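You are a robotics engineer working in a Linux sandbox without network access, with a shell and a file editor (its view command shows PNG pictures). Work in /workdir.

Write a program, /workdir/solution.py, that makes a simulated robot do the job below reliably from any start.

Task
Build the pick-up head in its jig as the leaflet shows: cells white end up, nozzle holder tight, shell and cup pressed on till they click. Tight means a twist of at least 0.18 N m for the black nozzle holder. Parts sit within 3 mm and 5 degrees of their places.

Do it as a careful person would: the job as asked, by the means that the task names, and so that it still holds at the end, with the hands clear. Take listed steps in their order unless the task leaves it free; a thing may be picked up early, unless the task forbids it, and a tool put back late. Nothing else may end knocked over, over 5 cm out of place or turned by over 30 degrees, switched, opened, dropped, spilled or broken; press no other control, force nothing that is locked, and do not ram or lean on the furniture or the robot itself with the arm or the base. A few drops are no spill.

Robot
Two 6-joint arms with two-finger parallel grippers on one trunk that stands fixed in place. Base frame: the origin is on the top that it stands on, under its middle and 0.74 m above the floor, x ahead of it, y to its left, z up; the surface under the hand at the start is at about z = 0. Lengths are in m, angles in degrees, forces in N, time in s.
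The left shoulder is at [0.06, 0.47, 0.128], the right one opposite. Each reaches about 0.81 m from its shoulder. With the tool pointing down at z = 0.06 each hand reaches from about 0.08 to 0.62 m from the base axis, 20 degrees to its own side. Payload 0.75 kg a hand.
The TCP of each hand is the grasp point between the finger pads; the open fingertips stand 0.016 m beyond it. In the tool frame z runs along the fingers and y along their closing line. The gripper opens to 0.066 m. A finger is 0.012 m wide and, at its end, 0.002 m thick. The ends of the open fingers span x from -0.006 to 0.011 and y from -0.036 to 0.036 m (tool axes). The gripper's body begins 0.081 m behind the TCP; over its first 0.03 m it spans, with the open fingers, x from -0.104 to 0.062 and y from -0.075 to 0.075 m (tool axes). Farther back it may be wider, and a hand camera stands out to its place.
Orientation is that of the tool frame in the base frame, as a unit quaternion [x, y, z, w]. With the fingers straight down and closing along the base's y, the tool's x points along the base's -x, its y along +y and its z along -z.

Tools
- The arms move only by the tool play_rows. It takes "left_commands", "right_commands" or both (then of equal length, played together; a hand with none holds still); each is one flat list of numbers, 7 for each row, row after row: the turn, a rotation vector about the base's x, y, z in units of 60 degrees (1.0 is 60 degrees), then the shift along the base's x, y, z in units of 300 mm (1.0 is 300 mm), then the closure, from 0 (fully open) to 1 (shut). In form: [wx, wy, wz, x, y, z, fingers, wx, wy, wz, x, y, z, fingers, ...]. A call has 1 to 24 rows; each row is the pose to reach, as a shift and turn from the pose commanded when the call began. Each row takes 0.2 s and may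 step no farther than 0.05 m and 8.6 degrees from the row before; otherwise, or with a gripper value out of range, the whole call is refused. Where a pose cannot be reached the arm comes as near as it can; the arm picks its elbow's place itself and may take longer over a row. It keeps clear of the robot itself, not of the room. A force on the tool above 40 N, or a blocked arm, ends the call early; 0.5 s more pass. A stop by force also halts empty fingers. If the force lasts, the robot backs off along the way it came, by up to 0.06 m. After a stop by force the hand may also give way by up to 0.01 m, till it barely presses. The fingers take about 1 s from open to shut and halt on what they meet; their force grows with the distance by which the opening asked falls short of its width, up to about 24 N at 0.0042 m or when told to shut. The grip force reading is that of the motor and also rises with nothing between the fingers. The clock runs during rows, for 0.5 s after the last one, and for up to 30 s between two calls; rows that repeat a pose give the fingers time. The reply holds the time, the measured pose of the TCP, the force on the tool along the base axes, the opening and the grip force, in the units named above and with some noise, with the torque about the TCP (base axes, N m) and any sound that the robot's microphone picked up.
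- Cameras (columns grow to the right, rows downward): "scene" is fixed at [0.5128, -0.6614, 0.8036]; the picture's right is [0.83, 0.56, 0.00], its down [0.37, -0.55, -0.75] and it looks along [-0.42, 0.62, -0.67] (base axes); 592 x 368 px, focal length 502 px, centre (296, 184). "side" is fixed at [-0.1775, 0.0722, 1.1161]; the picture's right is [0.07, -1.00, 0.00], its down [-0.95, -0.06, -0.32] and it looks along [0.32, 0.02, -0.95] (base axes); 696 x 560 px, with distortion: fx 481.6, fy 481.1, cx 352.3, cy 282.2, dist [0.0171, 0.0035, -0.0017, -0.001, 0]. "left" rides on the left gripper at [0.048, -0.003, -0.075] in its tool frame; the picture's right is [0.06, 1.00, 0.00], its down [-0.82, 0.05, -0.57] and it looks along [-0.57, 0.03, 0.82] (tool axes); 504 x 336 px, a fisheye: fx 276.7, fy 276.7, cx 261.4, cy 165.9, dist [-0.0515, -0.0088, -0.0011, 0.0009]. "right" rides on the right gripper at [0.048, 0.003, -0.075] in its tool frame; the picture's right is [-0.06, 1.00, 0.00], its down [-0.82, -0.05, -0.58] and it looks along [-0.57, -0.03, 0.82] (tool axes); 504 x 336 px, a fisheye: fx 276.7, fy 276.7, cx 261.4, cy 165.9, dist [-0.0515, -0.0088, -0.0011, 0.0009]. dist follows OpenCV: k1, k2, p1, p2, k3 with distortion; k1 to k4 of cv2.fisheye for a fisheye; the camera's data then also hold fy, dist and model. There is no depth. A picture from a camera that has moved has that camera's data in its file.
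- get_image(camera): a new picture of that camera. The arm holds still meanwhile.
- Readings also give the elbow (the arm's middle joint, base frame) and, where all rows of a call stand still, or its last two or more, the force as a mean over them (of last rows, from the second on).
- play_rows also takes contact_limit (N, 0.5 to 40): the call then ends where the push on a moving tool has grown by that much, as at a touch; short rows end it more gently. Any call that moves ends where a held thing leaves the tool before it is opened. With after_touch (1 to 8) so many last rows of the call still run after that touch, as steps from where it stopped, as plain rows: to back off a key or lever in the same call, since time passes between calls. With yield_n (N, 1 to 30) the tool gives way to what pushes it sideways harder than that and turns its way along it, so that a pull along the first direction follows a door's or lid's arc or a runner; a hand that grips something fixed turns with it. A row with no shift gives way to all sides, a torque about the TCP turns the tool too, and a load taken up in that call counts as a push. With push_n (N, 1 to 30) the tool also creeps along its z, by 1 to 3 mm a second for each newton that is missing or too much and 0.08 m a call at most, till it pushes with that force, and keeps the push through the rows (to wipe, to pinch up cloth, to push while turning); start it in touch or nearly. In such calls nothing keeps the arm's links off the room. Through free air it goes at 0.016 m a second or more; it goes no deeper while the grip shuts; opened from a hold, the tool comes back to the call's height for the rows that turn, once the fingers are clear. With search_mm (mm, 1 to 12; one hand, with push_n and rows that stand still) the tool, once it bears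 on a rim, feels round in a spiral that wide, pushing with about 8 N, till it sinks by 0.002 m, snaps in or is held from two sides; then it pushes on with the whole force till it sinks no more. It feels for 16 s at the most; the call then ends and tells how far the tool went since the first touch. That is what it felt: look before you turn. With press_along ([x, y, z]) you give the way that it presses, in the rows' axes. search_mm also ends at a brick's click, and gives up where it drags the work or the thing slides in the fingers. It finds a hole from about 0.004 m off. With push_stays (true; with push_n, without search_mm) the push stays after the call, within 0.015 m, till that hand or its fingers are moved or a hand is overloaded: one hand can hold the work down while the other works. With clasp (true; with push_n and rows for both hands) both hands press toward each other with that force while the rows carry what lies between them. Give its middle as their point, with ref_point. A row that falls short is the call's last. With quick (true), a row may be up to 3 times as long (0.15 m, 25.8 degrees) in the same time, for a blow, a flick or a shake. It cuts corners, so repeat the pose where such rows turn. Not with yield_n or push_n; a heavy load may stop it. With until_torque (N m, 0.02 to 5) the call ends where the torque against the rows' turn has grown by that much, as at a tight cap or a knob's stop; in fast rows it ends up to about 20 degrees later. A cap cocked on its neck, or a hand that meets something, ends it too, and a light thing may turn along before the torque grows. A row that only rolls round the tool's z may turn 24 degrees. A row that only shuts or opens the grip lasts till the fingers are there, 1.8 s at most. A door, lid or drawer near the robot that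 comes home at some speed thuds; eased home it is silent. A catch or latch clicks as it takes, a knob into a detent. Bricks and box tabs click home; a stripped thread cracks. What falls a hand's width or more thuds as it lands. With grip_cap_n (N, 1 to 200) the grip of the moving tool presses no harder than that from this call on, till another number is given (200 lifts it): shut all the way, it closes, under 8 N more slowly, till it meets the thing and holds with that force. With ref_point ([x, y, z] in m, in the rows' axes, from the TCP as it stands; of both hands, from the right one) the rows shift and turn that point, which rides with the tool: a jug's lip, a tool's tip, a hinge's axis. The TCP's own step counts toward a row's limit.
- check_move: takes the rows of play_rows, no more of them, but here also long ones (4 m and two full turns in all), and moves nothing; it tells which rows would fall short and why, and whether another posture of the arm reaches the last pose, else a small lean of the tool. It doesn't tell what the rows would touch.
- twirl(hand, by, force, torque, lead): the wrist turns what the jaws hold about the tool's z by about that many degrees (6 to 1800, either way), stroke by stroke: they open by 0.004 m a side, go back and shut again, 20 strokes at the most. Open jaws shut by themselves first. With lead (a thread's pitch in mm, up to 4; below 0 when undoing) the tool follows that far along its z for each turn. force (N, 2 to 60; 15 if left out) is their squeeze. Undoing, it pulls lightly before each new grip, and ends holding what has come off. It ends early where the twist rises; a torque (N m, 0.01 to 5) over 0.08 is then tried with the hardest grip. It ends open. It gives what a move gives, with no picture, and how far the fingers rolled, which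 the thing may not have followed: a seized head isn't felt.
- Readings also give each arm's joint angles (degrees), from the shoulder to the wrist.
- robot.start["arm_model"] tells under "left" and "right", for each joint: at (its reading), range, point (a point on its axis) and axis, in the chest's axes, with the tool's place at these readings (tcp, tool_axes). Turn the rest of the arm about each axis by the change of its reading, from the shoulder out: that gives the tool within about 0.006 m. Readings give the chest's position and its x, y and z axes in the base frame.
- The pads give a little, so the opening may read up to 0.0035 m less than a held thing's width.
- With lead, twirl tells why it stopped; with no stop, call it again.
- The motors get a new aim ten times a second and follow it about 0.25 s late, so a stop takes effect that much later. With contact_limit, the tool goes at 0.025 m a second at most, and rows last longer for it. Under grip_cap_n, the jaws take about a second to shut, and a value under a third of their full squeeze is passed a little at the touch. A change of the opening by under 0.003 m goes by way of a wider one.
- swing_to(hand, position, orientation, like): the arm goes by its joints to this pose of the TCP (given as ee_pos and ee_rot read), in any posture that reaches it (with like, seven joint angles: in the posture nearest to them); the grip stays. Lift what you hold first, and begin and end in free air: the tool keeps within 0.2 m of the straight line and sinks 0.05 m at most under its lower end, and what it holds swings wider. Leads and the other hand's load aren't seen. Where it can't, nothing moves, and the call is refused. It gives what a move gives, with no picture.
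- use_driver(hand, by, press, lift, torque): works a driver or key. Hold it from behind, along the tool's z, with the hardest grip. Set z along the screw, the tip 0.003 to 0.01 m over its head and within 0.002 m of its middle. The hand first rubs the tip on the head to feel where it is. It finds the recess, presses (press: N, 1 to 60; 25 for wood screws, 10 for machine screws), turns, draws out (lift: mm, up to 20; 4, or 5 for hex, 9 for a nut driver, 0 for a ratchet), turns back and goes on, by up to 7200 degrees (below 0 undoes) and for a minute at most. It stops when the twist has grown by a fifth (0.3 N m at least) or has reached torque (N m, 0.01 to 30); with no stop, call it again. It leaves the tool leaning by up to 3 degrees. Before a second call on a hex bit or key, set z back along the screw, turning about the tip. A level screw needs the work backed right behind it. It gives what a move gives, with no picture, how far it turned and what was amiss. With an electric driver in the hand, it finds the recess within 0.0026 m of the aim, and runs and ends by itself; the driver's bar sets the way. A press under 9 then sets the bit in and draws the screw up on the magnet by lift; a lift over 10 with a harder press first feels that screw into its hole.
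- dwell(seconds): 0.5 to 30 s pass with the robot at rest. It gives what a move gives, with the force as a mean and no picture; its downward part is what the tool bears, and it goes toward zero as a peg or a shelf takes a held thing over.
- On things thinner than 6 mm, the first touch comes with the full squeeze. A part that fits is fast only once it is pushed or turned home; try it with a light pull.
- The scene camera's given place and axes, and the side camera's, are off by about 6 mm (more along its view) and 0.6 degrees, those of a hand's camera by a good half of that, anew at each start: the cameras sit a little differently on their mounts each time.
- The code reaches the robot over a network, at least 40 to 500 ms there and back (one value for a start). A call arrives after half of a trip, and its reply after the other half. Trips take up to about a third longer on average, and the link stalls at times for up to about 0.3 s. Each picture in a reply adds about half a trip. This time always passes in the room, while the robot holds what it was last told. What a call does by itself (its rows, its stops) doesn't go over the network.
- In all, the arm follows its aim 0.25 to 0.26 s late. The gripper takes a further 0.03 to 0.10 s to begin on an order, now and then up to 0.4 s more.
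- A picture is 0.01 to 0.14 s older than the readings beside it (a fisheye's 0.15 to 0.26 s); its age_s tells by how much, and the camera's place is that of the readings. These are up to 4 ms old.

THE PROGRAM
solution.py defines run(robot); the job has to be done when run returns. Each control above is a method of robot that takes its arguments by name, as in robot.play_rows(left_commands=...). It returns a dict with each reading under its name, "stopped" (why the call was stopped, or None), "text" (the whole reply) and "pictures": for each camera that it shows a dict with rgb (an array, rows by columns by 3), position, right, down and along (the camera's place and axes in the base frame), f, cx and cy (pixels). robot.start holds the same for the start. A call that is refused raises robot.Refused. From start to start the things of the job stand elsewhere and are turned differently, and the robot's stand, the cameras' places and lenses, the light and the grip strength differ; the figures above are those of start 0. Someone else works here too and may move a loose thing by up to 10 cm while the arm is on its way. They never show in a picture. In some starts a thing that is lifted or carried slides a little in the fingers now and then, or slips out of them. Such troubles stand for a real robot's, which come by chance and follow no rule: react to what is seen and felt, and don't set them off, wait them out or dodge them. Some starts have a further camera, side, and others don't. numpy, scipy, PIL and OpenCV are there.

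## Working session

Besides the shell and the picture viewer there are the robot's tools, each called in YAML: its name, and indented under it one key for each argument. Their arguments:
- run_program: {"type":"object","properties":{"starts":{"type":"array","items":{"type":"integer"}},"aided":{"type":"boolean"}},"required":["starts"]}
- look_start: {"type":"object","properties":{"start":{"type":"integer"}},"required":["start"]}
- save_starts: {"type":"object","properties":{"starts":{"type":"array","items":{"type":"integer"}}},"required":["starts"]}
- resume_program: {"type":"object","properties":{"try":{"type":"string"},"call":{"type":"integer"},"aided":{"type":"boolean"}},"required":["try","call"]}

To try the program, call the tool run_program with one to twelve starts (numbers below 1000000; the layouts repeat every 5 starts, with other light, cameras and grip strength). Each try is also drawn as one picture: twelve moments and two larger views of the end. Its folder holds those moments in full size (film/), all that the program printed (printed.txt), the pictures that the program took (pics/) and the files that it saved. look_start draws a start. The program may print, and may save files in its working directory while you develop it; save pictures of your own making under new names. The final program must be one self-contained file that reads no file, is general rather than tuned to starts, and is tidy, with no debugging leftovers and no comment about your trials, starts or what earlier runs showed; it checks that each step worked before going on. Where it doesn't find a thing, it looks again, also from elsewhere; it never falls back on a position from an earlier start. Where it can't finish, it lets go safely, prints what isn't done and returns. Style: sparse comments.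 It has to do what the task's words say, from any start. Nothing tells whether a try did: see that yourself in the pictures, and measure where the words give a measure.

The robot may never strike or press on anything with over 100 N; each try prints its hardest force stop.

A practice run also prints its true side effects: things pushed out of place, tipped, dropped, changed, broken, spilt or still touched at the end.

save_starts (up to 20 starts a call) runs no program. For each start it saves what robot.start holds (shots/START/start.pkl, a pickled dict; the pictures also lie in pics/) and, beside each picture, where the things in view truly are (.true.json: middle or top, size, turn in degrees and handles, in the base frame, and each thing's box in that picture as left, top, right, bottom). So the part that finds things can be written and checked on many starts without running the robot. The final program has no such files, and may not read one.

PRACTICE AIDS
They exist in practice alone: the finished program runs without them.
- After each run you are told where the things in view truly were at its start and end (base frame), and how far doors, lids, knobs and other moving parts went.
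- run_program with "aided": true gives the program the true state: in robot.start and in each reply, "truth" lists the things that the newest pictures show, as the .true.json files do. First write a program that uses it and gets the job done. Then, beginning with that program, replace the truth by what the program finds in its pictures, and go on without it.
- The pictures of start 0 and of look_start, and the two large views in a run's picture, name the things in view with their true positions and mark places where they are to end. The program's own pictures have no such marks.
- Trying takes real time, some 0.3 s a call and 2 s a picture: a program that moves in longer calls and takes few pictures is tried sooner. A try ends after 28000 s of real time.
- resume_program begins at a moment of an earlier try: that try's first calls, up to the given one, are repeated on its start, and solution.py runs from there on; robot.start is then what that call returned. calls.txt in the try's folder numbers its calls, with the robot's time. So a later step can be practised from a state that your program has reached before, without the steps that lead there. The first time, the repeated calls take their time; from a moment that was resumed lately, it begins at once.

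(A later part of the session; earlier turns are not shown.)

```bash
cd /workdir && cat src/d_arm.py; sed -n 272,282p src/h_job.py
```

```text
DOWN = np.diag([-1.0, 1.0, -1.0])
JOINTS = [0, 1, 3, 4, 5, 6]
STIFFNESS = np.array([300, 300, 300, 40, 40, 40])
FULL_OPENING = 0.066
TIP = 0.0165
# The left finger's outline in tool axes, from its pad: outer edge, end, inner edge, then the linkage behind.
FINGER = np.array([[18.7, 21.6, -30], [9.7, 0.2, 16.8], [-0.4, -0.1, 16.1], [-21, 5.7, -40],
                   [-27, 7, -55], [-30, 60, -60], [24, 40, -52], [27, 25, -38]]) * MM


class Trouble(Exception):
    pass


class Arm:
    """Moves one arm by its joints, and keeps the model of where its hand truly is."""

    def __init__(self, robot, name):
        self.robot, self.name = robot, name
        model, chest = robot.start["arm_model"][name], np.array(robot.start["chest position"])
        self.points = np.array(model["point"])[JOINTS] + chest
        self.shoulder = self.points[1]
        self.side = np.sign(self.shoulder[1])
        # The right arm counts some joints the other way round.
        self.sense = np.array([self.side, 1, 1, self.side, 1, self.side])
        self.home = np.radians(model["at"])[JOINTS] * self.sense
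        self.limits = np.radians(model["range"])[JOINTS]
        self.axes = unit(np.array(model["axis"])[JOINTS]) * self.sense[:, None]
        self.tool = frame(model["tcp"] + chest, Rotation.from_matrix(np.array(model["tool_axes"]).T).as_matrix())
        self.offsets, self.shift, self.slack = np.zeros(6), np.zeros(3), np.zeros(6)
        self.closure, self.load, self.heard, self.bias, self.caution = 0.0, None, [], np.zeros(6), 0.0
        self.cast, self.elbow_room = np.zeros(3), 0.112
        self.read(robot.start)
        self.aim = self.forward(self.q)[0]
        camera = inv(self.aim) @ View(robot.start["pictures"][name]).pose
        self.mount = frame([0.048, -0.003 * self.side, -0.075], camera[:3, :3])
        # Rows count from the commanded pose, which this makes known.
        self.read(robot.swing_to(hand=name, position=robot.start[name + "_ee_pos"], orientation=robot.start[name + "_ee_rot"],
                                 like=robot.start[name + "_joint angles"]))

    def read(self, reply):
        self.reply = reply
        pose = frame(reply[self.name + "_ee_pos"], Rotation.from_quat(reply[self.name + "_ee_rot"]).as_matrix())
        self.q = self.inverse(pose, np.radians(reply[self.name + "_joint angles"])[JOINTS] * self.sense)[0]
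        self.opening = reply[self.name + "_opening"]
        self.force = np.array(reply[self.name + "_wrist_force"])

    def chain(self, q):
        """The tool's pose, and a point and a direction for the axis of each joint."""
        T, points, axes = np.eye(4), [], []
        for angle, point, axis in zip(q - self.home, self.points, self.axes):
            points.append(apply(T, point)), axes.append(T[:3, :3] @ axis)
            R = rot(axis * angle)
            T = T @ frame(point - R @ point, R)
        return T @ self.tool, np.array(points), np.array(axes)

    def forward(self, q):
        T, points, axes = self.chain(q)
        return T, np.vstack([np.cross(axes, T[:3, 3] - points).T, axes.T])

    def inverse(self, pose, q):
        for _ in range(30):
            T, J = self.forward(q)
            miss = gap(pose, T)
            if abs(miss).max() < 1e-6:
                break
            step = np.linalg.solve(J.T @ J + 1e-6 * np.eye(6), J.T @ miss)
            q = q + step * min(1, 0.5 / abs(step).max())
        return q, abs(miss).max() < 1e-4

    def true_pose(self, q):
        return nudged(self.forward(q + self.offsets)[0], self.slack + np.r_[self.shift, 0, 0, 0])

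    @property
    def pose(self):
        return self.true_pose(self.q)

    @property
    def clicked(self):
        return self.heard[-1:] in (["snap"], ["click"])

    def joints_for(self, pose, near=None):
        """The joint readings at which the hand truly has this pose; None if it is out of reach."""
        if near is None:
            away = pose[:3, 3] - self.shoulder
            swing = -np.arctan2(away[1], away[0])
            near = np.array([swing, 0.2, 1.8, 0, 1.2, wrap(swing + heading(pose) + np.pi)])
        q, found = self.inverse(nudged(pose, -self.slack - np.r_[self.shift, 0, 0, 0]), near + self.offsets)
        q = q - self.offsets
        inside = (q > self.limits[:, 0] + 3 * DEG).all() and (q < self.limits[:, 1] - 3 * DEG).all()
        return q if found and inside and q[2] > 22 * DEG else None

    def line(self, start, end, step):
        """Joint readings along a straight line between two sets of them."""
        a, b = self.forward(start)[0], self.forward(end)[0]
        count = int(max(np.linalg.norm(b[:3, 3] - a[:3, 3]) / step, abs(end - start)[[0, 3, 4, 5]].max() / (6 * DEG),
                        abs((end - start) @ [1, 0, 0, 0, 0, -1]) / (7 * DEG))) + 1
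        path = []
        for t in np.arange(1, count + 1) / count:
            q = start + t * (end - start)
            path.append(self.inverse(frame(a[:3, 3] + t * (b - a)[:3, 3], self.forward(q)[0][:3, :3]), q)[0])
        return path

    def call(self, tool, **arguments):
        try:
            reply = getattr(self.robot, tool)(**arguments)
        except self.robot.Refused as refusal:
            raise Trouble(f"the robot refused ({refusal})")
        self.heard += re.findall("snap|click|pop|crack", " ".join(s for s in reply["text"].splitlines() if s.startswith("heard")))
        return reply

    def play(self, aims, **options):
        """Sends poses, as the readings would give them, for the motors to aim at."""
        rows = [np.r_[d[3:] / (60 * DEG), d[:3] / 0.3, self.closure] for d in (gap(T, self.aim) for T in aims)]
        self.read(self.call("play_rows", **{self.name + "_commands": np.ravel(rows).tolist()}, **options))
        self.aim = aims[-1]
        if self.reply["stopped"]:
            self.aim = self.resting_aim()
        elif "short by" in self.reply["text"]:
            self.fall_short()
        return not self.reply["stopped"]

    def resting_aim(self):
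        return self.forward(self.q + self.lead(self.q))[0]

    def fall_short(self):
        self.aim, self.caution = self.resting_aim(), self.caution + 0.003
        raise Trouble(f"the {self.name} arm fell short")

    def move(self, aims):
        if not self.play(aims + aims[-1:]):
            raise Trouble(f"the {self.name} arm was stopped ({self.reply['stopped']})")
        # Small shortfalls are not reported, but they add up and show in the wrist.
        if abs(self.inverse(self.aim, self.q)[0] - self.q)[4] > 3 * DEG:
            self.fall_short()

    def dwell(self):
        self.read(self.call("dwell", seconds=1))

    def lead(self, q, way=0):
        """How far the aims must lie from these joint readings to make up for weight, and for friction in a move."""
        reach = np.linalg.norm((self.forward(q)[0][:3, 3] - self.shoulder)[:2])
        sag = np.array([0, 0.1 + 1.7 * reach, 0.52, 0, 0, 0])
        friction = np.array([0.13, 1.7 * reach, 0.4 + 0.4 * reach, 0.07, 0.22, 0.1])
        return (way * friction - sag) * DEG - self.bias

    def follow(self, path, trust=0.0):
        """Goes through these joint readings. In free air, the share `trust` of the miss at the end is learnt."""
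        aim, last, way, aims = self.inverse(self.aim, self.q)[0], self.q, np.zeros(6), [self.aim]
        for q in path:
            moving = abs(q - last) > 0.1 * DEG
            way, last = np.where(moving, np.sign(q - last), way), np.where(moving, q, last)
            aim = np.where(way != 0, q + self.lead(q, way), aim)
            before = aims[-1]
            d = gap(self.forward(aim)[0], before)
            parts = int(max(np.linalg.norm(d[:3]) / 0.048, np.linalg.norm(d[3:]) / (8.4 * DEG))) + 1
            aims += [nudged(before, d * k / parts) for k in range(1, parts + 1)]
        for k in range(1, len(aims), 20):
            self.move(aims[k:k + 20])
        self.bias = self.bias + trust * (self.q - path[-1]).clip(-DEG, DEG)

    def reach(self, pose, near):
        q = self.joints_for(pose, near)
        if q is None:
            raise Trouble(f"the {self.name} arm cannot reach {pose[:3, 3].round(3)}")
        return q

    def glide(self, pose, step=0.03):
        self.follow(self.line(self.q, self.reach(pose, self.q), step))

    def shove(self, d):
        """Nudges the aim. Small steps one way are followed far better than a move there and back."""
        count = int(np.clip(np.linalg.norm(d[:3]) / 0.005 + 1, 2, 20))
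        self.move([nudged(self.aim, d * k / count) for k in range(1, count + 1)])

    def sink(self, pose, tolerance=MM):
        """Comes down on a pose through free air, in steps that each take up a part of the miss."""
        for _ in range(14):
            miss = gap(pose, self.pose)
            if self.force[2] > 8:
                break
            say('  sink', -miss / U6, self.force)
            if miss[2] > -0.8 * tolerance and np.hypot(*miss[:2]) < tolerance:
                return True
            step = 0.6 * miss
            step[2] = min(0.65 * miss[2] + 0.8 * max(np.hypot(*miss[:2]) - tolerance, 0), -0.3 * MM)
            self.shove(step)
        return False

    def lean_on(self, point, force):
        """Makes the soft joints press straight down on a point with about this much more force."""
        T, J = self.forward(self.q + self.offsets)
        q = self.inverse(self.aim, self.q)[0] - force * (lever(point - T[:3, 3]) @ J)[2] / STIFFNESS
        self.play([self.forward(q)[0]] * 2)

    def feel(self, width, force):
        """Lets the robot feel round for the hole under what the hand holds, and push it in."""
        self.play([self.aim] * 2, push_n=force, search_mm=width / MM, press_along=[0, 0, -1])
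        say('  feel', tail(self.reply))
        self.aim = self.resting_aim()

    def relax(self):
        """Sets the aim so that the arm hardly presses, and does not creep upward."""
        self.play([raised(self.resting_aim(), -MM)] * 2)

    def roll(self, angle, step=8 * DEG, **options):
        """Turns the hand about its own axis. False if that is stopped."""
        pieces = int(abs(angle) / (20 * step)) + 1
        count = int(abs(angle) / pieces / step) + 1
        turns = [standing(0, 0, angle / pieces * k / count) for k in range(1, count + 1)]
        return all(self.play([self.aim @ turn for turn in turns], **options) for _ in range(pieces))

    def twist(self, count=3):
        """The mean torque against a roll that does up a screw."""
        readings = []
        for _ in range(count):
            self.play([self.aim])
            readings.append(-np.dot(self.reply[self.name + "_wrist_torque"], self.forward(self.q)[0][:3, 2]))
        return np.mean(readings)

    def grip(self, opening, force=200):
        self.closure = float(np.clip(1 - opening / FULL_OPENING, 0, 1))
        self.play([self.aim] * 3, grip_cap_n=force)

    def picture(self):
        view = View(self.call("get_image", camera=self.name)["pictures"][self.name])
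        view.arm, view.q, view.opening = self, self.q, self.opening
        return view

    def fingers(self, opening):
        return [(FINGER + [0, opening / 2, 0]) * [1, s, 1] for s in (-1, 1)]

    def mask_fingers(self, view):
        mask = np.zeros_like(view.clear)
        for corners in self.fingers(view.opening):
            X = np.linspace(corners, np.roll(corners, -1, 0), 6).transpose(1, 0, 2).reshape(-1, 3)
            cv2.fillPoly(mask, [view.pixels(apply(inv(self.mount), X)).round().astype(np.int32)], 1)
        mask[300:] = mask[170:, :100] = mask[170:, 420:] = 1
        view.clear[cv2.dilate(mask, np.ones((7, 7))) > 0] = 0

    def find_cast(self, views):
        """Finds the camera's colour cast from the strip of table between the arms."""
        spots = np.stack(np.meshgrid(np.arange(-0.02, 0.16, 0.005), np.arange(0.05, 0.33, 0.005) * self.side, [0.0]), -1)
        tones = []
        for view in views:
            self.mask_fingers(view)
            uv = view.project(spots)
            tones.append(view.sample(view.tones, uv)[view.sees(uv)])
        self.cast = np.median(np.vstack(tones), 0) - PLAIN_TABLE

    def calibrate(self, views):
        """Finds how the camera sits on the hand from where the fingers' edges show."""
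        nominal, d = self.mount, np.zeros(6)
        prior = np.diag(np.r_[4 * MM, 4 * MM, 6 * MM, np.full(3, 0.4 * DEG)] ** -2.0) * 4
        spans = [(0, np.linspace(0.3, 0.95, 14)), (1, np.linspace(0.2, 0.8, 6)), (2, np.linspace(0.04, 0.7, 16))]
        for width in (22, 14, 8, 5, 3, 2, 2):
            A, b = prior.copy(), -prior @ d
            for view in views:
                view.pose = nudged(nominal, d)
                X, t = (np.vstack(part) for part in zip(*[
                    (c[i] + (c[i + 1] - c[i]) * along[:, None], np.tile((c[i + 1] - c[i]) * s, (len(along), 1)))
                    for s, c in zip((-1, 1), self.fingers(view.opening)) for i, along in spans]))
                uv, n = view.normals(X, unit(t))
                s = np.arange(-width - 1, width + 1.01, 0.25)
                shade = view.sample(view.smooth, uv[:, None] + s[:, None] * n[:, None]).mean(-1)
                rise = (shade[:, 4:] - shade[:, :-4]) * (shade[:, :-4] < 110)
                weight = (rise - 0.7 * rise.max(1, keepdims=True)).clip(0) * (abs(s[2:-2] - s[2:-2][rise.argmax(1), None]) < 1.3)
                miss = weight @ s[2:-2] / (weight.sum(1) + 1e-9)
                weight = (rise.max(1) > 8) / (1 + (miss / (width / 4)) ** 2) * 2 / width
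                J = -view.slopes(X, n, view.pose[:3, 3])
                A, b = A + J.T @ (J * weight[:, None]), b + J.T @ (weight * miss)
            d = d + np.linalg.solve(A, b)
        self.mount = nudged(nominal, d)
        arm.relax()
        arm.grip(arm.opening + min(0.008, arm.opening))
        arm.load = None

    def back_off(self, arm, lift):
        arm.glide(raised(arm.pose, lift), 0.006)
        arm.grip(FULL_OPENING)

    def enter_seated(self, part, pose, sigma):
        """Enters a part as being in its seat, turned as in this pose."""
        seat, turn = self.seats[part], heading(inv(self.home(part)) @ pose)
```

```bash
cd /workdir && cat src/e_map.py src/f_room.py
```

```text
def spread(shift, lift, tilt, turn):
    """Standard deviations of a nudge, from mm and degrees."""
    return np.array([shift * MM, shift * MM, lift * MM, tilt * DEG, tilt * DEG, turn * DEG])


SLACK = spread(0.8, 0.8, 0.25, 0.25)
JITTER = spread(0.15, 0.15, 0.07, 0.07)
ARM_ERRORS = np.r_[np.full(6, 3 * DEG), np.full(3, 2.5 * MM), SLACK]
ROUND = ("rest", "cell", "pump", "filter", "seal ring", "nozzle holder", "cup")
ALL_ROUND = np.arange(0, 360, 5) * DEG
Fit = namedtuple("Fit", "share edges info pull")


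class Body:
    """A thing of the job; place is its pose on the bench or, while it is held, in the hand."""

    def __init__(self, kind, place=None):
        self.kind, self.solids, self.place = kind, SHAPES[kind], place
        self.holder = self.slot = None
        self.taken = self.seated = self.clicked = self.fallen = False
        self.relays = self.missed = 0
        self.height = max(s.z1 for s in self.solids)
        self.radius = max(np.hypot(*(s.half + abs(s.at))) + max(s.r, s.radius(s.z1)) for s in self.solids)
        self.pose = place

    @property
    def middle(self):
        return apply(self.pose, UP * self.height / 2)

    def stances(self):
        """The ways it can rest on the table: upright, on its side and on its head."""
        side = max(s.r + s.half[0] for s in self.solids)
        lying = frame(UP * side, rot([0, np.pi / 2, 0])) @ frame(-UP * self.height / 2)
        ways = [np.eye(4), lying, frame(UP * self.height, rot([0, np.pi, 0]))]
        return ways[:{"seal ring": 1, "cup": 3}.get(self.kind, 2)]

    def turns(self):
        return ALL_ROUND[::2 if self.kind in ROUND else 18]

    def distance(self, X):
        X = apply(inv(self.pose), X)
        return np.min([s.distance(X) for s in self.solids], 0)

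    def leeway(self, along, across):
        """The doubt that comes of sliding, by so many mm, along the bench or the pads and across them."""
        if self.holder is None:
            return np.diag((spread(1, 1, 4, 2) * along if self.fallen else spread(along, across, across, along)) ** 2)
        root = lever(self.place[:3, 3]) * [along * MM, across * MM, along * MM, across * 2 * DEG, along * 1.5 * DEG, across * 2 * DEG]
        return root @ root.T


class Map:
    """A Kalman filter over the poses of the bodies and the errors of the arms."""

    def __init__(self, arms, bodies):
        self.arms, self.bodies = arms, bodies
        for i, arm in enumerate(arms):
            arm.slot, arm.last_look = np.arange(15) + 15 * i, arm.q
        for i, body in enumerate(bodies):
            body.slot = np.arange(6) + 15 * len(arms) + 6 * i
        self.P = np.diag(np.r_[np.tile(ARM_ERRORS, len(arms)), np.zeros(6 * len(bodies))] ** 2)
        self.random = np.random.default_rng(0)

    @property
    def known(self):
        return [b for b in self.bodies if b.place is not None]

    def refresh(self, view=None):
        for body in self.known:
            hand = body.holder
            body.pose = body.place if hand is None else hand.true_pose(view.q if view and view.arm is hand else hand.q) @ body.place
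        if view:
            view.pose = view.arm.true_pose(view.q) @ view.arm.mount

    def hand_rows(self, arm, q, point):
        """How a point that rides on the hand is nudged by the state."""
        T, J = arm.forward(q + arm.offsets)
        G = np.zeros((6, len(self.P)))
        G[:, arm.slot] = lever(point - T[:3, 3]) @ np.c_[J, np.eye(6)[:, :3], np.eye(6)]
        return G

    def body_rows(self, body, point):
        G = np.zeros((6, len(self.P)))
        G[:, body.slot] = lever(point - body.pose[:3, 3])
        return G

    def put(self, body, place, sigma, rows=None, holder=None):
        """Sets a body down anew; rows tell how its pose hangs on the rest of the state."""
        body.place, body.holder = place, holder
        rows = np.zeros((6, len(self.P))) if rows is None else rows
        cross = rows @ self.P
        own = cross @ rows.T + np.diag(sigma ** 2)
        self.P[body.slot], self.P[:, body.slot] = cross, cross.T
        self.P[np.ix_(body.slot, body.slot)] = own
        self.refresh()

    def put_on(self, body, parent, offset, sigma):
        pose = parent.pose @ offset
        self.put(body, pose, sigma, self.body_rows(parent, pose[:3, 3]))

    def loosen(self, body, along, across):
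        self.P[np.ix_(body.slot, body.slot)] += body.leeway(along, across)

    def forget(self, body):
        body.place = body.holder = None

    def nudge(self, d, view):
        for arm in self.arms:
            e = d[arm.slot]
            arm.offsets, arm.shift, arm.slack = arm.offsets + e[:6], arm.shift + e[6:9], arm.slack + e[9:]
        for body in self.known:
            body.place = nudged(body.place, d[body.slot])
        self.refresh(view)

    def enter(self, view):
        """Lets the arm's slack wander as far as it has moved, and places the view."""
        arm = view.arm
        kept = np.exp(-np.linalg.norm((view.q - arm.last_look) * [1, 1, 1, 1, 1, 0.5]) / (70 * DEG))
        slot, arm.last_look, arm.slack = arm.slot[9:], view.q, arm.slack * kept
        self.P[slot] *= kept
        self.P[:, slot] *= kept
        self.P[slot, slot] += (1 - kept ** 2) * SLACK ** 2 + JITTER ** 2
        arm.mask_fingers(view)
        view.balance(arm.cast)
        self.refresh(view)

    def seen_rows(self, view, body):
        """How the state nudges a body as this camera sees it."""
        origin = body.pose[:3, 3]
        G = self.body_rows(body, origin)
        if body.holder is view.arm:
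            return np.kron(np.eye(2), view.arm.true_pose(view.q)[:3, :3]) @ G
        return G - self.hand_rows(view.arm, view.q, origin)

    def best_guess(self, view, body, doubt, others=()):
        """The nudge, among those that the doubt allows, that lays the body's edges best on the picture."""
        edges = Edges(view, body, self.known + list(others), 4.0)
        if len(edges) < 6:
            return np.zeros(6), None
        values, vectors = np.linalg.eigh(doubt)
        root = vectors * np.sqrt(values.clip(0))
        X, t = edges.placed(body.pose)
        blur = np.sqrt(((view.slopes(X, view.normals(X, t)[1], body.pose[:3, 3]) @ root) ** 2).sum(1).mean())
        best, reach, count = np.zeros(6), 1.6, int(np.clip(25 * blur ** 2, 40, 2000))
        while True:
            trials = best + reach * np.vstack([np.zeros(6), self.random.normal(size=(count, 6))])
            scores = edges.agreement(body.pose, trials @ root.T, float(np.clip(blur * reach / 4, 1.6, 3)))
            k = (scores - 0.004 * (trials ** 2).sum(1)).argmax()
            best, reach, count = trials[k], reach / 3, 150
            if blur * reach < 0.6:
                return root @ best, scores[k]

    def fit(self, view, body, doubt):
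        """Fits a body to a view, within the doubt about its pose. Gives None if too little of it shows."""
        d, score = self.best_guess(view, body, doubt)
        if score is None:
            return None
        if score < 0.25:
            return Fit(0.0, 0, None, None)
        expected = body.pose
        for width in (3.0, 2.0, 2.0):
            body.pose = nudged(expected, d)
            edges = Edges(view, body, self.known)
            body.pose = expected
            if len(edges) < 10:
                return None
            target, n, merit = edges.measure(nudged(expected, d), width)
            # Blur and shade move all the edges of a solid in or out by a part of a pixel.
            swell = (edges.source[:, None] == np.arange(len(body.solids))) * edges.outward[:, None]
            grown = np.zeros(len(body.solids))
            for _ in range(3):
                pose = nudged(expected, d)
                X = edges.placed(pose)[0]
                miss = ((target - view.project(X)) * n).sum(1)
                J = view.slopes(X, n, pose[:3, 3])
                weight = merit / (1 + ((miss - swell @ grown) / (0.3 * width)) ** 2) * min(3.0, 120 / len(edges))
                K = np.c_[J, swell]
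                A, b = K.T @ (K * weight[:, None]), K.T @ (weight * (miss + J @ d))
                own = np.linalg.inv(A[6:, 6:] + np.eye(len(grown)) / 0.4 ** 2)
                info, pull = A[:6, :6] - A[:6, 6:] @ own @ A[6:, :6], b[:6] - A[:6, 6:] @ own @ b[6:]
                gain = np.linalg.inv(np.eye(6) + info @ doubt)
                d = doubt @ gain @ pull
                grown = own @ (b[6:] - A[6:, :6] @ d)
        share = ((merit > 0) & (abs(miss - swell @ grown) < 1)).mean()
        return Fit(share if d @ gain @ pull < 45 else min(share, 0.4), len(edges), gain @ info, gain @ pull)

    def track(self, view, body):
        """Corrects the map by one body in a view. Gives the share of its edges that match."""
        G = self.seen_rows(view, body)
        fit = self.fit(view, body, G @ self.P @ G.T)
        if fit is None:
            return None
        for slide, doubtful, sure in [] if body.seated else [(3, 0.8, 0.6), (10, 0.45, 0.7)][:1 + (body.holder is not None)]:
            if fit.share < doubtful:
                wider = self.P.copy()
                wider[np.ix_(body.slot, body.slot)] += body.leeway(slide, 0.3)
                moved = self.fit(view, body, G @ wider @ G.T)
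                if moved and moved.edges > 20 and moved.share > max(fit.share + 0.15, sure):
                    fit, self.P = moved, wider
        if fit.share >= 0.45:
            cross = self.P @ G.T
            self.P = self.P - cross @ fit.info @ cross.T
            self.P = (self.P + self.P.T) / 2
            self.nudge(cross @ fit.pull, view)
        return fit.share

    def observe(self, view):
        """Updates the map from all that a view shows; view.match tells how well each body was seen."""
        self.enter(view)
        view.match = {}
        eye = view.pose[:3, 3]
        near = [b for b in self.known if np.linalg.norm(b.middle - eye) < 0.42 and b.holder in (None, view.arm) and b.kind != "rest"]
        for body in sorted(near, key=lambda b: (b.holder is None, -b.radius / np.linalg.norm(b.middle - eye))):
            if body.holder is None:
                self.loosen(body, 0.05, 0.005)
            view.match[body] = self.track(view, body)
            if view.match[body] is not None:
                body.missed = (body.missed + 1) * (view.match[body] < 0.45)
        return view

    def choose(self, view, body, parent, guesses):
        """Tries places of a body on a parent, each with its doubt, and keeps the one that the view shows."""
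        merits = []
        for place, sigma in guesses:
            self.put_on(body, parent, place, sigma)
            self.refresh(view)
            G = self.seen_rows(view, body)
            fit = self.fit(view, body, G @ self.P @ G.T)
            merits.append(fit.share * fit.edges / (fit.edges + 10) if fit else 0)
        say('  merits', np.array(merits))
        self.put_on(body, parent, *guesses[np.argmax(merits)])
        self.refresh(view)
        if (self.track(view, body) or 0) < 0.5:
            self.forget(body)
        return body.place is not None

    def discover(self, view, group, stances, allowed):
        """Seeks a group of bodies, given with their offsets, all over a view. Gives a score and a pose."""
        self.refresh(view)
        found = []
        for stance in stances:
            stand_ins = [Body(b.kind, stance @ offset) for b, offset in group]
            kind = stand_ins[0].kind
            count = None if abs(stance[2, 2]) < 0.5 else 1 if kind in ROUND else 18 if kind == "shell" else None
            for pose in candidates(view, stand_ins, ALL_ROUND[:count], allowed):
                scores = []
                for stand_in in stand_ins:
                    stand_in.pose = pose @ stand_in.place
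                for stand_in in stand_ins:
                    if stand_in.kind != "rest":
                        scores.append(self.best_guess(view, stand_in, np.diag(spread(3, 3, 1, 3) ** 2), stand_ins)[1])
                if scores[0] is not None:
                    found.append((np.mean([0.3 if s is None else s for s in scores]), pose @ stance))
        return max(found, key=lambda f: f[0], default=(0, None))


def surface(bodies, margin=0.009):
    """Points on the bodies and on the table round them, as seen from above and sorted by material."""
    reach = max(np.linalg.norm(b.middle[:2]) + max(b.radius, b.height / 2) for b in bodies) + margin
    steps = np.arange(-reach, reach, 0.0015)
    grid = np.stack(np.meshgrid(steps, steps, [0.0]), -1).reshape(-1, 3)
    eye = 5 * UP
    rays = unit(grid - eye)
    depth, material = -eye[2] / rays[:, 2], np.zeros(len(grid), int)
    for body in bodies:
        for solid in body.solids:
            d = solid.cast(apply(inv(body.pose), eye), rays @ body.pose[:3, :3])[0]
            material[d < depth], depth = solid.material, np.minimum(d, depth)
    X = eye + rays * depth[:, None]
    outside = cv2.distanceTransform((material == 0).reshape(len(steps), -1).astype(np.uint8), cv2.DIST_L2, 3).ravel() * 0.0015
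    wanted = (material > 0) | (abs(outside - 0.8 * margin) < 0.2 * margin)
    groups = [np.flatnonzero(wanted & (material == m)) for m in sorted(set(material), key=lambda m: m == 0)]
    return [(X[g[np.linspace(0, len(g) - 1, 23).astype(int)]], material[g[0]]) for g in groups if len(g) > 4]


def candidates(view, bodies, yaws, allowed, count=4):
    """The places on the table where bodies that are posed about the origin look most like what the view shows."""
    groups = surface(bodies)
    pitch = 0.005 if len(bodies) > 1 else 0.003
    spots = np.stack(np.meshgrid(np.arange(-0.25, 0.37, pitch), np.arange(-0.43, 0.43, pitch), [0.0]), -1)[:, :, 0]
    points = np.vstack([np.c_[X, np.full(len(X), m)] for X, m in groups if m])
    key = points[np.linalg.norm(points[:, :2], axis=1).argmin()]
    uv, eye = view.project(spots + UP * key[2]), view.pose[:3, 3]
    alike = np.max([likeness(view.sample(view.tones, uv), m) for _, m in groups if m], 0)
    spots = spots[(alike > 0.15) & view.sees(uv) & allowed(spots) & (np.linalg.norm(spots - eye, axis=-1) < 1.5 * eye[2])]
    poses = np.c_[np.repeat(spots, len(yaws), 0), np.tile(yaws, len(spots))]
    score = np.zeros(len(poses))
    for part, size in ((slice(0, 23, 6), 3000), (slice(None), 300)):
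        score[:] = 0
        for X, material in groups if len(poses) else []:
            c, s = np.cos(poses[:, 3:]), np.sin(poses[:, 3:])
            x, y, z = X[part].T
            uv = view.project(poses[:, None, :3] + np.stack([c * x - s * y, s * x + c * y, z + 0 * c], -1))
            seen = view.sees(uv)
            score += np.log(((likeness(view.sample(view.tones, uv), material) * seen).sum(1) + 0.02 * len(x))
                            / (seen.sum(1) + 0.2 * len(x))) / len(groups)
        order = np.argsort(-score)[:size]
        poses, score = poses[order], score[order]
    picked = []
    for pose in poses[score > np.log(0.2)]:
        if len(picked) < count and all(np.linalg.norm(pose[:2] - p[:2]) > 0.012 or abs(wrap(pose[3] - p[3])) > 0.6 for p in picked):
            picked.append(pose)
    return [standing(x, y, yaw) for x, y, _, yaw in picked]


# Balls (x, y, z, radius) for the hand behind its fingers, the robot's leaning mast and the arms' feet.
HAND = np.array([[-85, 0, -105, 26], [-50, 0, -100, 24], [48, 0, -85, 15], [0, 0, -110, 36],
                 [0, 58, -97, 20], [0, -58, -97, 20], [0, 0, -160, 28], [0, 0, -210, 30]]) * MM
TRUNK = np.array([[0, 0, 0.012, 0.046], [0, 0, 0.05, 0.034]]
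                 + [[0.02 - 0.32 * z, 0, z, 0.018] for z in np.arange(0.06, 0.5, 0.015)]
                 + [[x, y, z, r] for y in (-0.47, 0.47) for x, z, r in
                    ((0.06, 0.03, 0.065), (0.06, 0.12, 0.05), (0.06, 0.19, 0.03), (-0.07, 0.02, 0.05))])
# Going by its readings, the robot keeps these balls (four on each finger, then the hand's)
# off its mast and off these drums (x, y, half length, radius, top).
GUARDED = np.array([[4, 0, 12, 11], [3, 3, -8, 17], [0, 5, -30, 24], [1, 7, -54, 33],
                    [-3, 53, -91, 30], [-94, 8, -114, 23], [-55, 1, -118, 22], [54, 5, -84, 11]]) * MM
MAST = np.array([[17, 0, 54], [-142, 0, 500]]) * MM
DRUMS = np.array([[50, 470, 0, 105, 85], [78, 470, 0, 99, 81], [-53, 470, 46, 60, 94], [0, 0, 0, 48, 54]]) * MM
SHOULDER_X = 0.06
LEAFLET_WIDTH = 0.42
JIG_TO_WALL = 0.575


def hand_balls(pose, opening):
    z = np.array([16, 8, 0, -8, -16, -30, -45, -65])
    back, front = np.interp(z, [-40, 16], [-21, -2]), np.interp(z, [-40, 16], [21, 10])
    thick = np.interp(z, [-45, 16], [30, 2])
    fingers = [np.c_[x * MM, s * (y * MM + opening / 2), z * MM, 0 * z]
               for x in (back, (back + front) / 2, front) for y in (0 * z, thick) for s in (-1, 1)]
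    balls = np.vstack(fingers + [HAND])
    return apply(pose, balls[:, :3]), balls[:, 3]


def leave(arm, q, opening):
    """How far the arm is from where the robot refuses to go."""
    tool, joints, _ = arm.chain(q)
    balls = GUARDED + np.outer(np.arange(len(GUARDED)) < 4, [0, opening / 2, 0, 0])
    forearm = np.linspace(joints[2], apply(tool, -0.214 * UP), 12)
    X = np.vstack([apply(tool, balls[:, :3]), apply(tool, balls[:, :3] * [1, -1, 1]), forearm]) * [1, arm.side, 1]
    x, y, z = X.T[..., None]
    side = np.hypot((abs(x - DRUMS[:, 0]) - DRUMS[:, 2]).clip(0), y - DRUMS[:, 1]) - DRUMS[:, 3]
    drums = np.hypot(side.clip(0), (z - DRUMS[:, 4]).clip(0)) + np.maximum(side, z - DRUMS[:, 4]).clip(None, 0)
    mast = np.linalg.norm(np.cross(X - MAST[0], unit(MAST[1] - MAST[0])), axis=1) - 0.017
    return (np.c_[drums, mast].min(1) - np.r_[balls[:, 3], balls[:, 3], np.full(9, 0.053), 0.045, 0.033, 0.033]).min()


class Room:
    """What the hands must keep clear of: the robot's trunk and the leaflets, which lean before or behind it."""

    def __init__(self):
        self.rows = np.arange(-0.34, 0.345, 0.005)
        self.side, self.foot = 0, np.full(len(self.rows), 0.28)

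    def sheets(self, views, bodies, side):
        """Straight sheets on one side of the robot, each with how much of what looks like paper it covers."""
        columns = np.arange(0.09, 0.4, 0.005)
        spots = np.stack(np.meshgrid(SHOULDER_X + side * columns, self.rows, [0.0]), -1)[:, :, 0]
        seen = [(view.sees(view.project(spots)) & ~hidden(view.pose[:3, 3], spots, bodies))
                / np.linalg.norm(spots - view.pose[:3, 3], axis=-1) ** 4 for view in views]
        votes = sum(s * contrast(view.sample(view.tones, view.project(spots)), WHITE, TABLE) for s, view in zip(seen, views))
        behind = np.cumsum((votes / (sum(seen) + 20))[:, ::-1], 1)[:, ::-1]
        for middle in self.rows[::2]:
            rows = np.flatnonzero(abs(self.rows - middle) < LEAFLET_WIDTH / 2)
            for slant in np.arange(-0.25, 0.26, 0.05):
                feet = columns[:, None] + slant * (self.rows[rows] - middle)
                scores = behind[rows, np.searchsorted(columns, feet).clip(0, len(columns) - 1)].sum(1)
                yield scores.max(), side, columns[scores.argmax()], middle, slant

    def find_leaflet(self, views, bodies):
        score, self.side, foot, middle, slant = max(max(self.sheets(views, bodies, side)) for side in (1, -1))
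        say('leaflet', score, self.side, foot, middle, slant)
        beyond = (abs(self.rows - middle) - LEAFLET_WIDTH / 2 - 0.02).clip(0)
        self.foot = np.minimum(foot - 0.015 + slant * (self.rows - middle) + 3 * beyond, 0.28)

    def behind(self, X):
        """How far points lie behind the leaflet's face."""
        out = X[..., 0] - SHOULDER_X
        return ((self.side * out if self.side else abs(out)) - np.interp(X[..., 1], self.rows, self.foot) - 0.52 * X[..., 2]) * 0.89

    def crowding(self, arm, q, opening, bodies=()):
        """Zero for a hand with room all round, about one where it comes close to touching something."""
        pose = arm.true_pose(q)
        X, r = hand_balls(pose, opening)
        trunk = (np.linalg.norm(X[:, None] - TRUNK[:, :3], axis=-1) - TRUNK[:, 3] - r[:, None]).min()
        leaflet = -(self.behind(X) + r).max()
        wanted = 0.007 + r * 0.4
        lacks = [(0.03 - trunk) / 0.015, (0.015 - leaflet) / 0.015, (0.4 * r - X[:, 2] + r).max() / 0.004,
                 (0.015 + arm.caution - leave(arm, q, opening)) / 0.008]
        lacks += [((wanted - b.distance(X) + r) / wanted).max() for b in bodies if np.linalg.norm(b.middle - pose[:3, 3]) < 0.17 + b.radius]
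        return (np.clip(lacks, 0, None) ** 2).sum()


def hidden(eye, spots, bodies):
    """Which spots lie behind one of the bodies."""
    to = (spots - eye).reshape(-1, 3)
    depth = np.min([s.cast(apply(inv(b.pose), eye), unit(to) @ b.pose[:3, :3])[0] for b in bodies for s in b.solids]
                   + [np.full(len(to), np.inf)], 0)
    return (depth < np.linalg.norm(to, axis=1)).reshape(spots.shape[:-1])


def elbow_out(arm, q):
    """How far the upper arm sticks out sideways beyond the room that it has."""
    return (0.025 - 0.3 * np.sin(q[1])) * np.sin(q[0]) * arm.side + 0.045 * abs(np.cos(q[0])) - arm.elbow_room


def swung(pose, point, turn):
    return frame(point, rot(turn)) @ frame(-point) @ pose


def raised(pose, height):
    return frame(UP * height) @ pose


def pointing_down(point, yaw):
    return frame(point, rot(UP * yaw) @ DOWN)


def eased(arm, pose, near=None):
    """Joint readings for a pose, with the hand leaning as far as it takes to reach it or to keep the elbow in."""
    axis = unit(np.cross(UP, pose[:3, 3] - arm.shoulder)) * (-1 if arm.joints_for(pose, near) is None else 1)
    for lean in np.arange(0, 50, 2) * DEG:
        q = arm.joints_for(swung(pose, pose[:3, 3], axis * lean), near)
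        if q is not None and elbow_out(arm, q) < 0:
            return q
```

```bash
cd /workdir && cat src/g_job.py src/z_dev.py src/x_all.py 2>/dev/null || cat x_all.py; cat build.py show.sh st.py ed.py
```

```text
STATIONS = [(0.22, 0.24, 180), (0.1, 0.27, -90), (0.12, 0.22, -90), (0.13, 0.15, -90), (0.14, 0.06, -90)]


class Bench:
    """Knows where the things are, and gets the hands from place to place among them."""

    def __init__(self, robot):
        self.room = Room()
        self.arms = [Arm(robot, "left"), Arm(robot, "right")]
        self.jig, self.plate, self.rack, self.rest = map(Body, ("jig", "end plate", "rack", "rest"))
        self.jig.seated = self.plate.seated = True
        self.parts = [Body(kind) for kind in ("cell", "cell", "pump", "shell", "filter", "seal ring", "nozzle holder", "cup")]
        cell, other_cell, pump, self.shell, self.filter, self.ring, self.holder, self.cup = self.parts
        self.map = Map(self.arms, [self.jig, self.plate, self.rack, self.rest] + self.parts)
        racked = [(b, frame([0.045 * i - 0.0675, 0, 0.004])) for i, b in enumerate((self.filter, pump, cell, other_cell))]
        self.groups = [[(self.jig, np.eye(4)), (self.plate, frame(UP * 0.008))], [(self.rack, np.eye(4))] + racked,
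                       [(self.ring, frame(UP * 0.012)), (self.rest, np.eye(4))]]
        self.groups += [[(b, np.eye(4))] for b in (self.shell, self.holder, self.cup)]

    def look(self, arm):
        """Updates the map by a new picture, and seeks in it what someone has moved."""
        view = self.map.observe(arm.picture())
        for group in self.groups[1:]:
            body = group[0][0]
            if not body.taken and view.match.get(body) is not None and view.match[body] < 0.3:
                self.enter(view, [(b, offset) for b, offset in group if not b.taken])
        return view

    def sees(self, arm, body):
        return (self.look(arm).match.get(body) or 0) >= 0.45

    def others(self, part):
        return [b for b in self.map.known if b is not part and b.holder is None]

    def headroom(self, arm, pose):
        """How far a pose has to be raised to pass over everything that stands on the bench."""
        X, r = hand_balls(pose, arm.opening)
        if arm.load:
            ends = apply(pose @ arm.load.place, [0 * UP, arm.load.height * UP])
            X, r = np.vstack([X, ends]), np.r_[r, 0.005, 0.005]
        tops = [b.middle[2] + b.height / 2 + 0.02 - 1.5 * (np.linalg.norm((X - b.middle)[:, :2], axis=1) - r - 0.05).clip(0)
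                for b in self.others(None)]
        return max(0, (np.max(tops + [0.085 + 0 * r], 0) + r - X[:, 2]).max())

    def overhead(self, arm, q):
        pose = arm.true_pose(q)
        lifts = np.linspace(self.headroom(arm, pose), 0, 6)
        return next((p for p in (eased(arm, raised(pose, h), q) for h in lifts) if p is not None), q)

    def route(self, arm, end):
        """Joint readings for the way across the bench, round the mast where it is in the way."""
        near, far = (eased(arm, pointing_down([0.17, y * arm.side, 0.14], -arm.side * 70 * DEG)) for y in (0.15, -0.06))
        routes = []
        for stops in ([], [near], [far], [near, far], [far, near]):
            keys = [arm.q] + [np.r_[q[:5], arm.q[5]] for q in stops[:1]] + [np.r_[q[:5], end[5]] for q in stops] + [end]
            path = [self.overhead(arm, q) for q in [arm.q] + [q for a, b in zip(keys, keys[1:]) for q in arm.line(a, b, 0.03)]]
            crowding = [self.room.crowding(arm, q, arm.opening) for q in path]
            worst = max(max(crowding) - max(crowding[0], crowding[-1]), 0.3)
            routes.append((worst + 0.01 * len(path), worst, path))
            if worst == 0.3:
                break
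        _, worst, path = min(routes, key=lambda r: r[0])
        say('  route', len(routes), [round(r[1], 2) for r in routes], len(path))
        if worst > 4:
            raise Trouble(f"the {arm.name} arm finds no way")
        return path

    def travel(self, arm, goal, stay_up=False):
        """Up, across and down to a pose."""
        self.map.refresh()
        end = eased(arm, goal)
        if end is None:
            raise Trouble(f"the {arm.name} arm cannot reach {goal[:3, 3].round(3)}")
        across = self.route(arm, end)
        down = [] if stay_up else arm.line(across[-1], end, 0.012)
        arm.follow(arm.line(arm.q, across[0], 0.015) + across[1:] + down, 0.25)
        self.map.refresh()

    def station(self, arm, x, y, facing, z=0.24):
        self.travel(arm, pointing_down([x, y * arm.side, z], facing * arm.side * DEG))

    def park(self, arm):
        self.station(arm, 0.28, 0.38, -30, 0.28)

    def parked(self, arm):
        return np.linalg.norm(arm.pose[:3, 3] - [0.28, 0.38 * arm.side, 0.28]) < 0.06

    def engage(self, arm):
        """Gets the other arm out of this one's way."""
        for other in self.arms:
            if other is not arm and not self.parked(other):
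                self.park(other)

    def enter(self, view, group, stances=(np.eye(4),)):
        """Puts a group into the map if the view shows it."""
        body, offset = group[0]
        twins = [b.middle[:2] for b in self.others(body) if b.kind == body.kind]

        def allowed(spots):
            return np.all([self.room.behind(spots) < 0.01] + [np.linalg.norm(spots[..., :2] - t, axis=-1) > 0.025 for t in twins], 0)

        score, pose = self.map.discover(view, group, stances, allowed)
        if score < 0.45:
            return False
        before = [part.place for part, _ in group]
        body.fallen = body.taken or pose[2, 2] < 0.5
        rows = self.map.hand_rows(view.arm, view.q, pose[:3, 3]) * np.array([1, 1, 0, 0, 0, 1])[:, None]
        self.map.put(body, pose @ offset, spread(6, 3, 8, 5) if body.fallen else spread(6, 0.1, 0.1, 4), rows)
        for part, place in group[1:]:
            self.map.put_on(part, body, inv(offset) @ place, spread(0.4, 0.1, 0.03 if part is self.plate else 0.4, 0.7))
        for part, _ in group:
            view.match[part] = part is self.rest or self.map.track(view, part)
        say('  enter', body.kind, score, view.match[body], body.middle / MM, body.pose[:3, 2])
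        if (view.match[body] or 0) >= 0.45:
            return True
        for (part, _), place in zip(group, before):
            self.map.put(part, place, spread(2, 0.1, 0.1, 2))
        return False

    def enter_missing(self, view):
        for group in self.groups:
            if group[0][0].place is None:
                self.enter(view, group)

    def survey(self):
        for arm in self.arms:
            away = arm.pose[:3, 3] - arm.shoulder
            x, y, _ = arm.shoulder + away * min(1, 0.4 / np.hypot(*away[:2]))
            arm.glide(frame([min(x, 0.32), y, max(arm.pose[2, 3], 0.28)], arm.pose[:3, :3]))
            self.park(arm)
        seen = []
        for arm in self.arms:
            views = []
            for station in STATIONS:
                self.station(arm, *station)
                views.append(arm.picture())
            self.park(arm)
            arm.find_cast(views)
            arm.calibrate(views)
            for view in views:
                self.enter_missing(self.map.observe(view))
            seen += views
        for view in seen:
            self.map.refresh(view)
        self.room.find_leaflet(seen, self.map.known)
        for body in self.map.known:
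            if self.room.behind(body.pose[:3, 3]) > 0.01:
                self.map.forget(body)
        for view in seen:
            self.enter_missing(view)

    def spot(self, view, part):
        """Seeks a part all over a view, where it was laid out and on the bare table."""
        for group in self.groups:
            left = [(b, offset) for b, offset in group if b is part or not b.taken]
            if part in dict(left) and len(left) > 1 and self.enter(view, left) and (view.match[part] or 0) >= 0.45:
                return True
        self.map.forget(part)
        return part is not self.plate and self.enter(view, [(part, np.eye(4))], part.stances())

    def seek(self, part):
        for arm in self.arms:
            self.engage(arm)
            for station in STATIONS:
                self.station(arm, *station)
                if self.spot(self.look(arm), part):
                    return
        raise Trouble(f"the {part.kind} is nowhere to be seen")


import pickle, time
np.set_printoptions(suppress=True, precision=2, linewidth=200)
U6 = np.array([MM] * 3 + [DEG] * 3)
LOG = []
def overlay(view, bodies, s=2):
    im = cv2.resize(view.rgb[:, :, ::-1], None, fx=s, fy=s, interpolation=cv2.INTER_CUBIC)
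    for b in bodies:
        if np.linalg.norm(b.middle - view.pose[:3, 3]) > 0.45: continue
        E = Edges(view, b, bodies)
        if not len(E): continue
        q, n, wt = E.measure(b.pose, 2); uv = view.project(E.placed(b.pose)[0]); r = abs(((uv - q) * n).sum(1))
        for p, a, c in zip(uv, wt, r): cv2.circle(im, tuple(np.round((p + .5) * s - .5).astype(int)), 1, (0, 0, 255) if a == 0 else (0, 255, 0) if c < .7 else (0, 255, 255), -1)
    return im
class Tap:
    def __init__(s, r): s.r = r; s.start = r.start; s.Refused = r.Refused
    def __getattr__(s, name):
        def call(**k):
            out = getattr(s.r, name)(**k); LOG.append((name, k, out)); return out
        return call

OUT = []
def say(*a):
    OUT.append(' '.join(str(x) for x in a)); open('say.txt', 'w').write('\n'.join(OUT) + '\n')
_look = Job.look
def look(self, arm, *a, **k):
    before = arm.pose
    v = _look(self, arm, *a, **k); n = sum(l[0] == 'get_image' for l in LOG)
    cv2.imwrite(f'o{n:03d}.jpg', overlay(v, self.map.known))
    say(f' look{n} c{len(LOG)}', gap(arm.pose, before) / U6, ' '.join(f'{b.kind[:4]}:{m:.2f}' for b, m in v.match.items() if m is not None), '' if not arm.load else f'held {arm.load.place[:3, 3] / MM} {arm.load.place[:2, 2] / DEG}')
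    return v
Job.look = look
def tail(r):
    return str(r['stopped']) + ' | ' + ' / '.join(l for l in r['text'].split('\n') if not l.startswith(('left_', 'right_', 'chest', 't:', 'left joints', 'right joints')))
import io, base64
STATE = None
class _P(pickle.Pickler):
    def persistent_id(s, o):
        if isinstance(o, Tap): return 'robot'
        if isinstance(o, View): return 'none'
        if isinstance(o, type) and o.__name__ in ('Job', 'Arm', 'Map', 'Body', 'Room', 'Seat'): return o.__name__
        if isinstance(o, list):
            for k, v in SHAPES.items():
                if o is v: return 'S' + k
def checkpoint(job, name):
    for a in job.arms: a.reply = {k: v for k, v in a.reply.items() if k != 'pictures'}
    _P(open(f'state_{name}.pkl', 'wb')).dump(job); say('== checkpoint', name, 'call', len(LOG), 't', LOG[-1][2].get('t') if LOG else 0)
def restore(tap):
    class U(pickle.Unpickler):
        def persistent_load(s, i): return tap if i == 'robot' else None if i == 'none' else globals()[i] if i in ('Job', 'Arm', 'Map', 'Body', 'Room', 'Seat') else SHAPES[i[1:]]
    job = U(io.BytesIO(base64.b64decode(STATE))).load()
    for b in job.map.bodies:
        for k, v in vars(Body(b.kind)).items(): vars(b).setdefault(k, v)
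    for a in job.arms: vars(a).setdefault('caution', 0.0); vars(a).setdefault('elbow_room', 0.112); vars(a).setdefault('cast', np.array([0.2, -0.01, 0]))
    if not hasattr(job.room, 'side'): job.room.side, job.room.foot = 1, job.room.foot - 0.06
    return job
def truth(name):
    return [(t['centre'], t['tilt']) for t in LOG[-1][2].get('truth', []) if name in t['name']]
def resync(job, robot):
    for a in job.arms:
        a.read(robot.start); T = a.forward(a.q)[0]
        a.read(a.call('swing_to', hand=a.name, position=T[:3, 3].tolist(), orientation=Rotation.from_matrix(T[:3, :3]).as_quat().tolist())); a.aim = T
_run = run
def run(robot):
    tap = Tap(robot)
    try:
        if STATE:
            job = restore(tap)
            try: job.build(); print('done')
            except Trouble as e: print('TROUBLE', e); say('TROUBLE', e)
            job.withdraw()
        else: _run(tap)
        for a in ('left', 'right'): tap.get_image(camera=a)
    finally: pickle.dump((robot.start, LOG), open('log.pkl', 'wb'))
import sys,glob,base64,re
main=sys.argv[1] if len(sys.argv)>1 else None
fs=[f for f in sorted(glob.glob('src/*.py')) if 'z_dev' not in f]
s=''.join(open(f).read() for f in fs)
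if main:
    s+=open('src/z_dev.py').read()
    if len(sys.argv)>2: s+='STATE = %r\n'%base64.b64encode(open(sys.argv[2],'rb').read())
    s+=open(main).read()
else:
    s=''.join(l for l in s.splitlines(True) if not re.match(r'\s*(say|cv2\.imwrite|checkpoint)\(',l))
open('solution.py','w').write(s)
#!/bin/bash
grep -v "sink\|look" runs/$1/say.txt | cut -c1-170 | sed 's/None |//g; s/  */ /g; s/\(\.[0-9][0-9]\)[0-9]\{4,\}/\1/g' | awk '/ step| roll/{l=$0;n++;next}{if(n){print l, "("n")"; n=0}; print}'
import pickle,sys,glob,re,numpy as np
Z=dict(cell=0.039,pump=0.040,shell=0.055,filter=0.088,ring=0.079,holder=0.107,cup=0.134)
for run in sorted(glob.glob('runs/'+sys.argv[1]+'_*'),key=lambda r:int(r.split('start')[1])):
    say=open(run+'/say.txt').read()
    c=lambda k:len(re.findall(k,say,re.M))
    picks=re.findall(r'^pick (\S+)(?: \w+)? (l|r)\w+ ([\d.]+) lean ([\d.]+)',say,re.M)
    print(run[5:],' '.join(f'{k[:2]}{a}{round(float(l))}' for k,a,_,l in picks),'| push',' '.join(x[:2] for x in re.findall(r'^push (\S+)',say,re.M)),'| T',c('^TROUBLE'),'set',c('^set down'),'deep',c('deepen'),'feel',c(' feel'),'enter',c('^  enter'),'pop',c("'pop'"),'ring',re.findall(r' held 0.00\d+ \S+ \[ *\S+ +\S+ +([\d.]+)',say))
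def sub(f,a,b,n=1):
    s=open(f).read(); assert s.count(a)>=1,(f,a); open(f,'w').write(s.replace(a,b) if n==0 else s.replace(a,b,n))
def between(f,a,b,new):
    s=open(f).read(); i=s.index(a); j=s.index(b,i) if b else len(s); open(f,'w').write(s[:i]+new+s[j:])
A,B,C,D,E,F,G,H,Z=['src/'+n+'.py' for n in 'a_geom b_shapes c_view d_arm e_map f_room g_job h_job z_dev'.split()]
```

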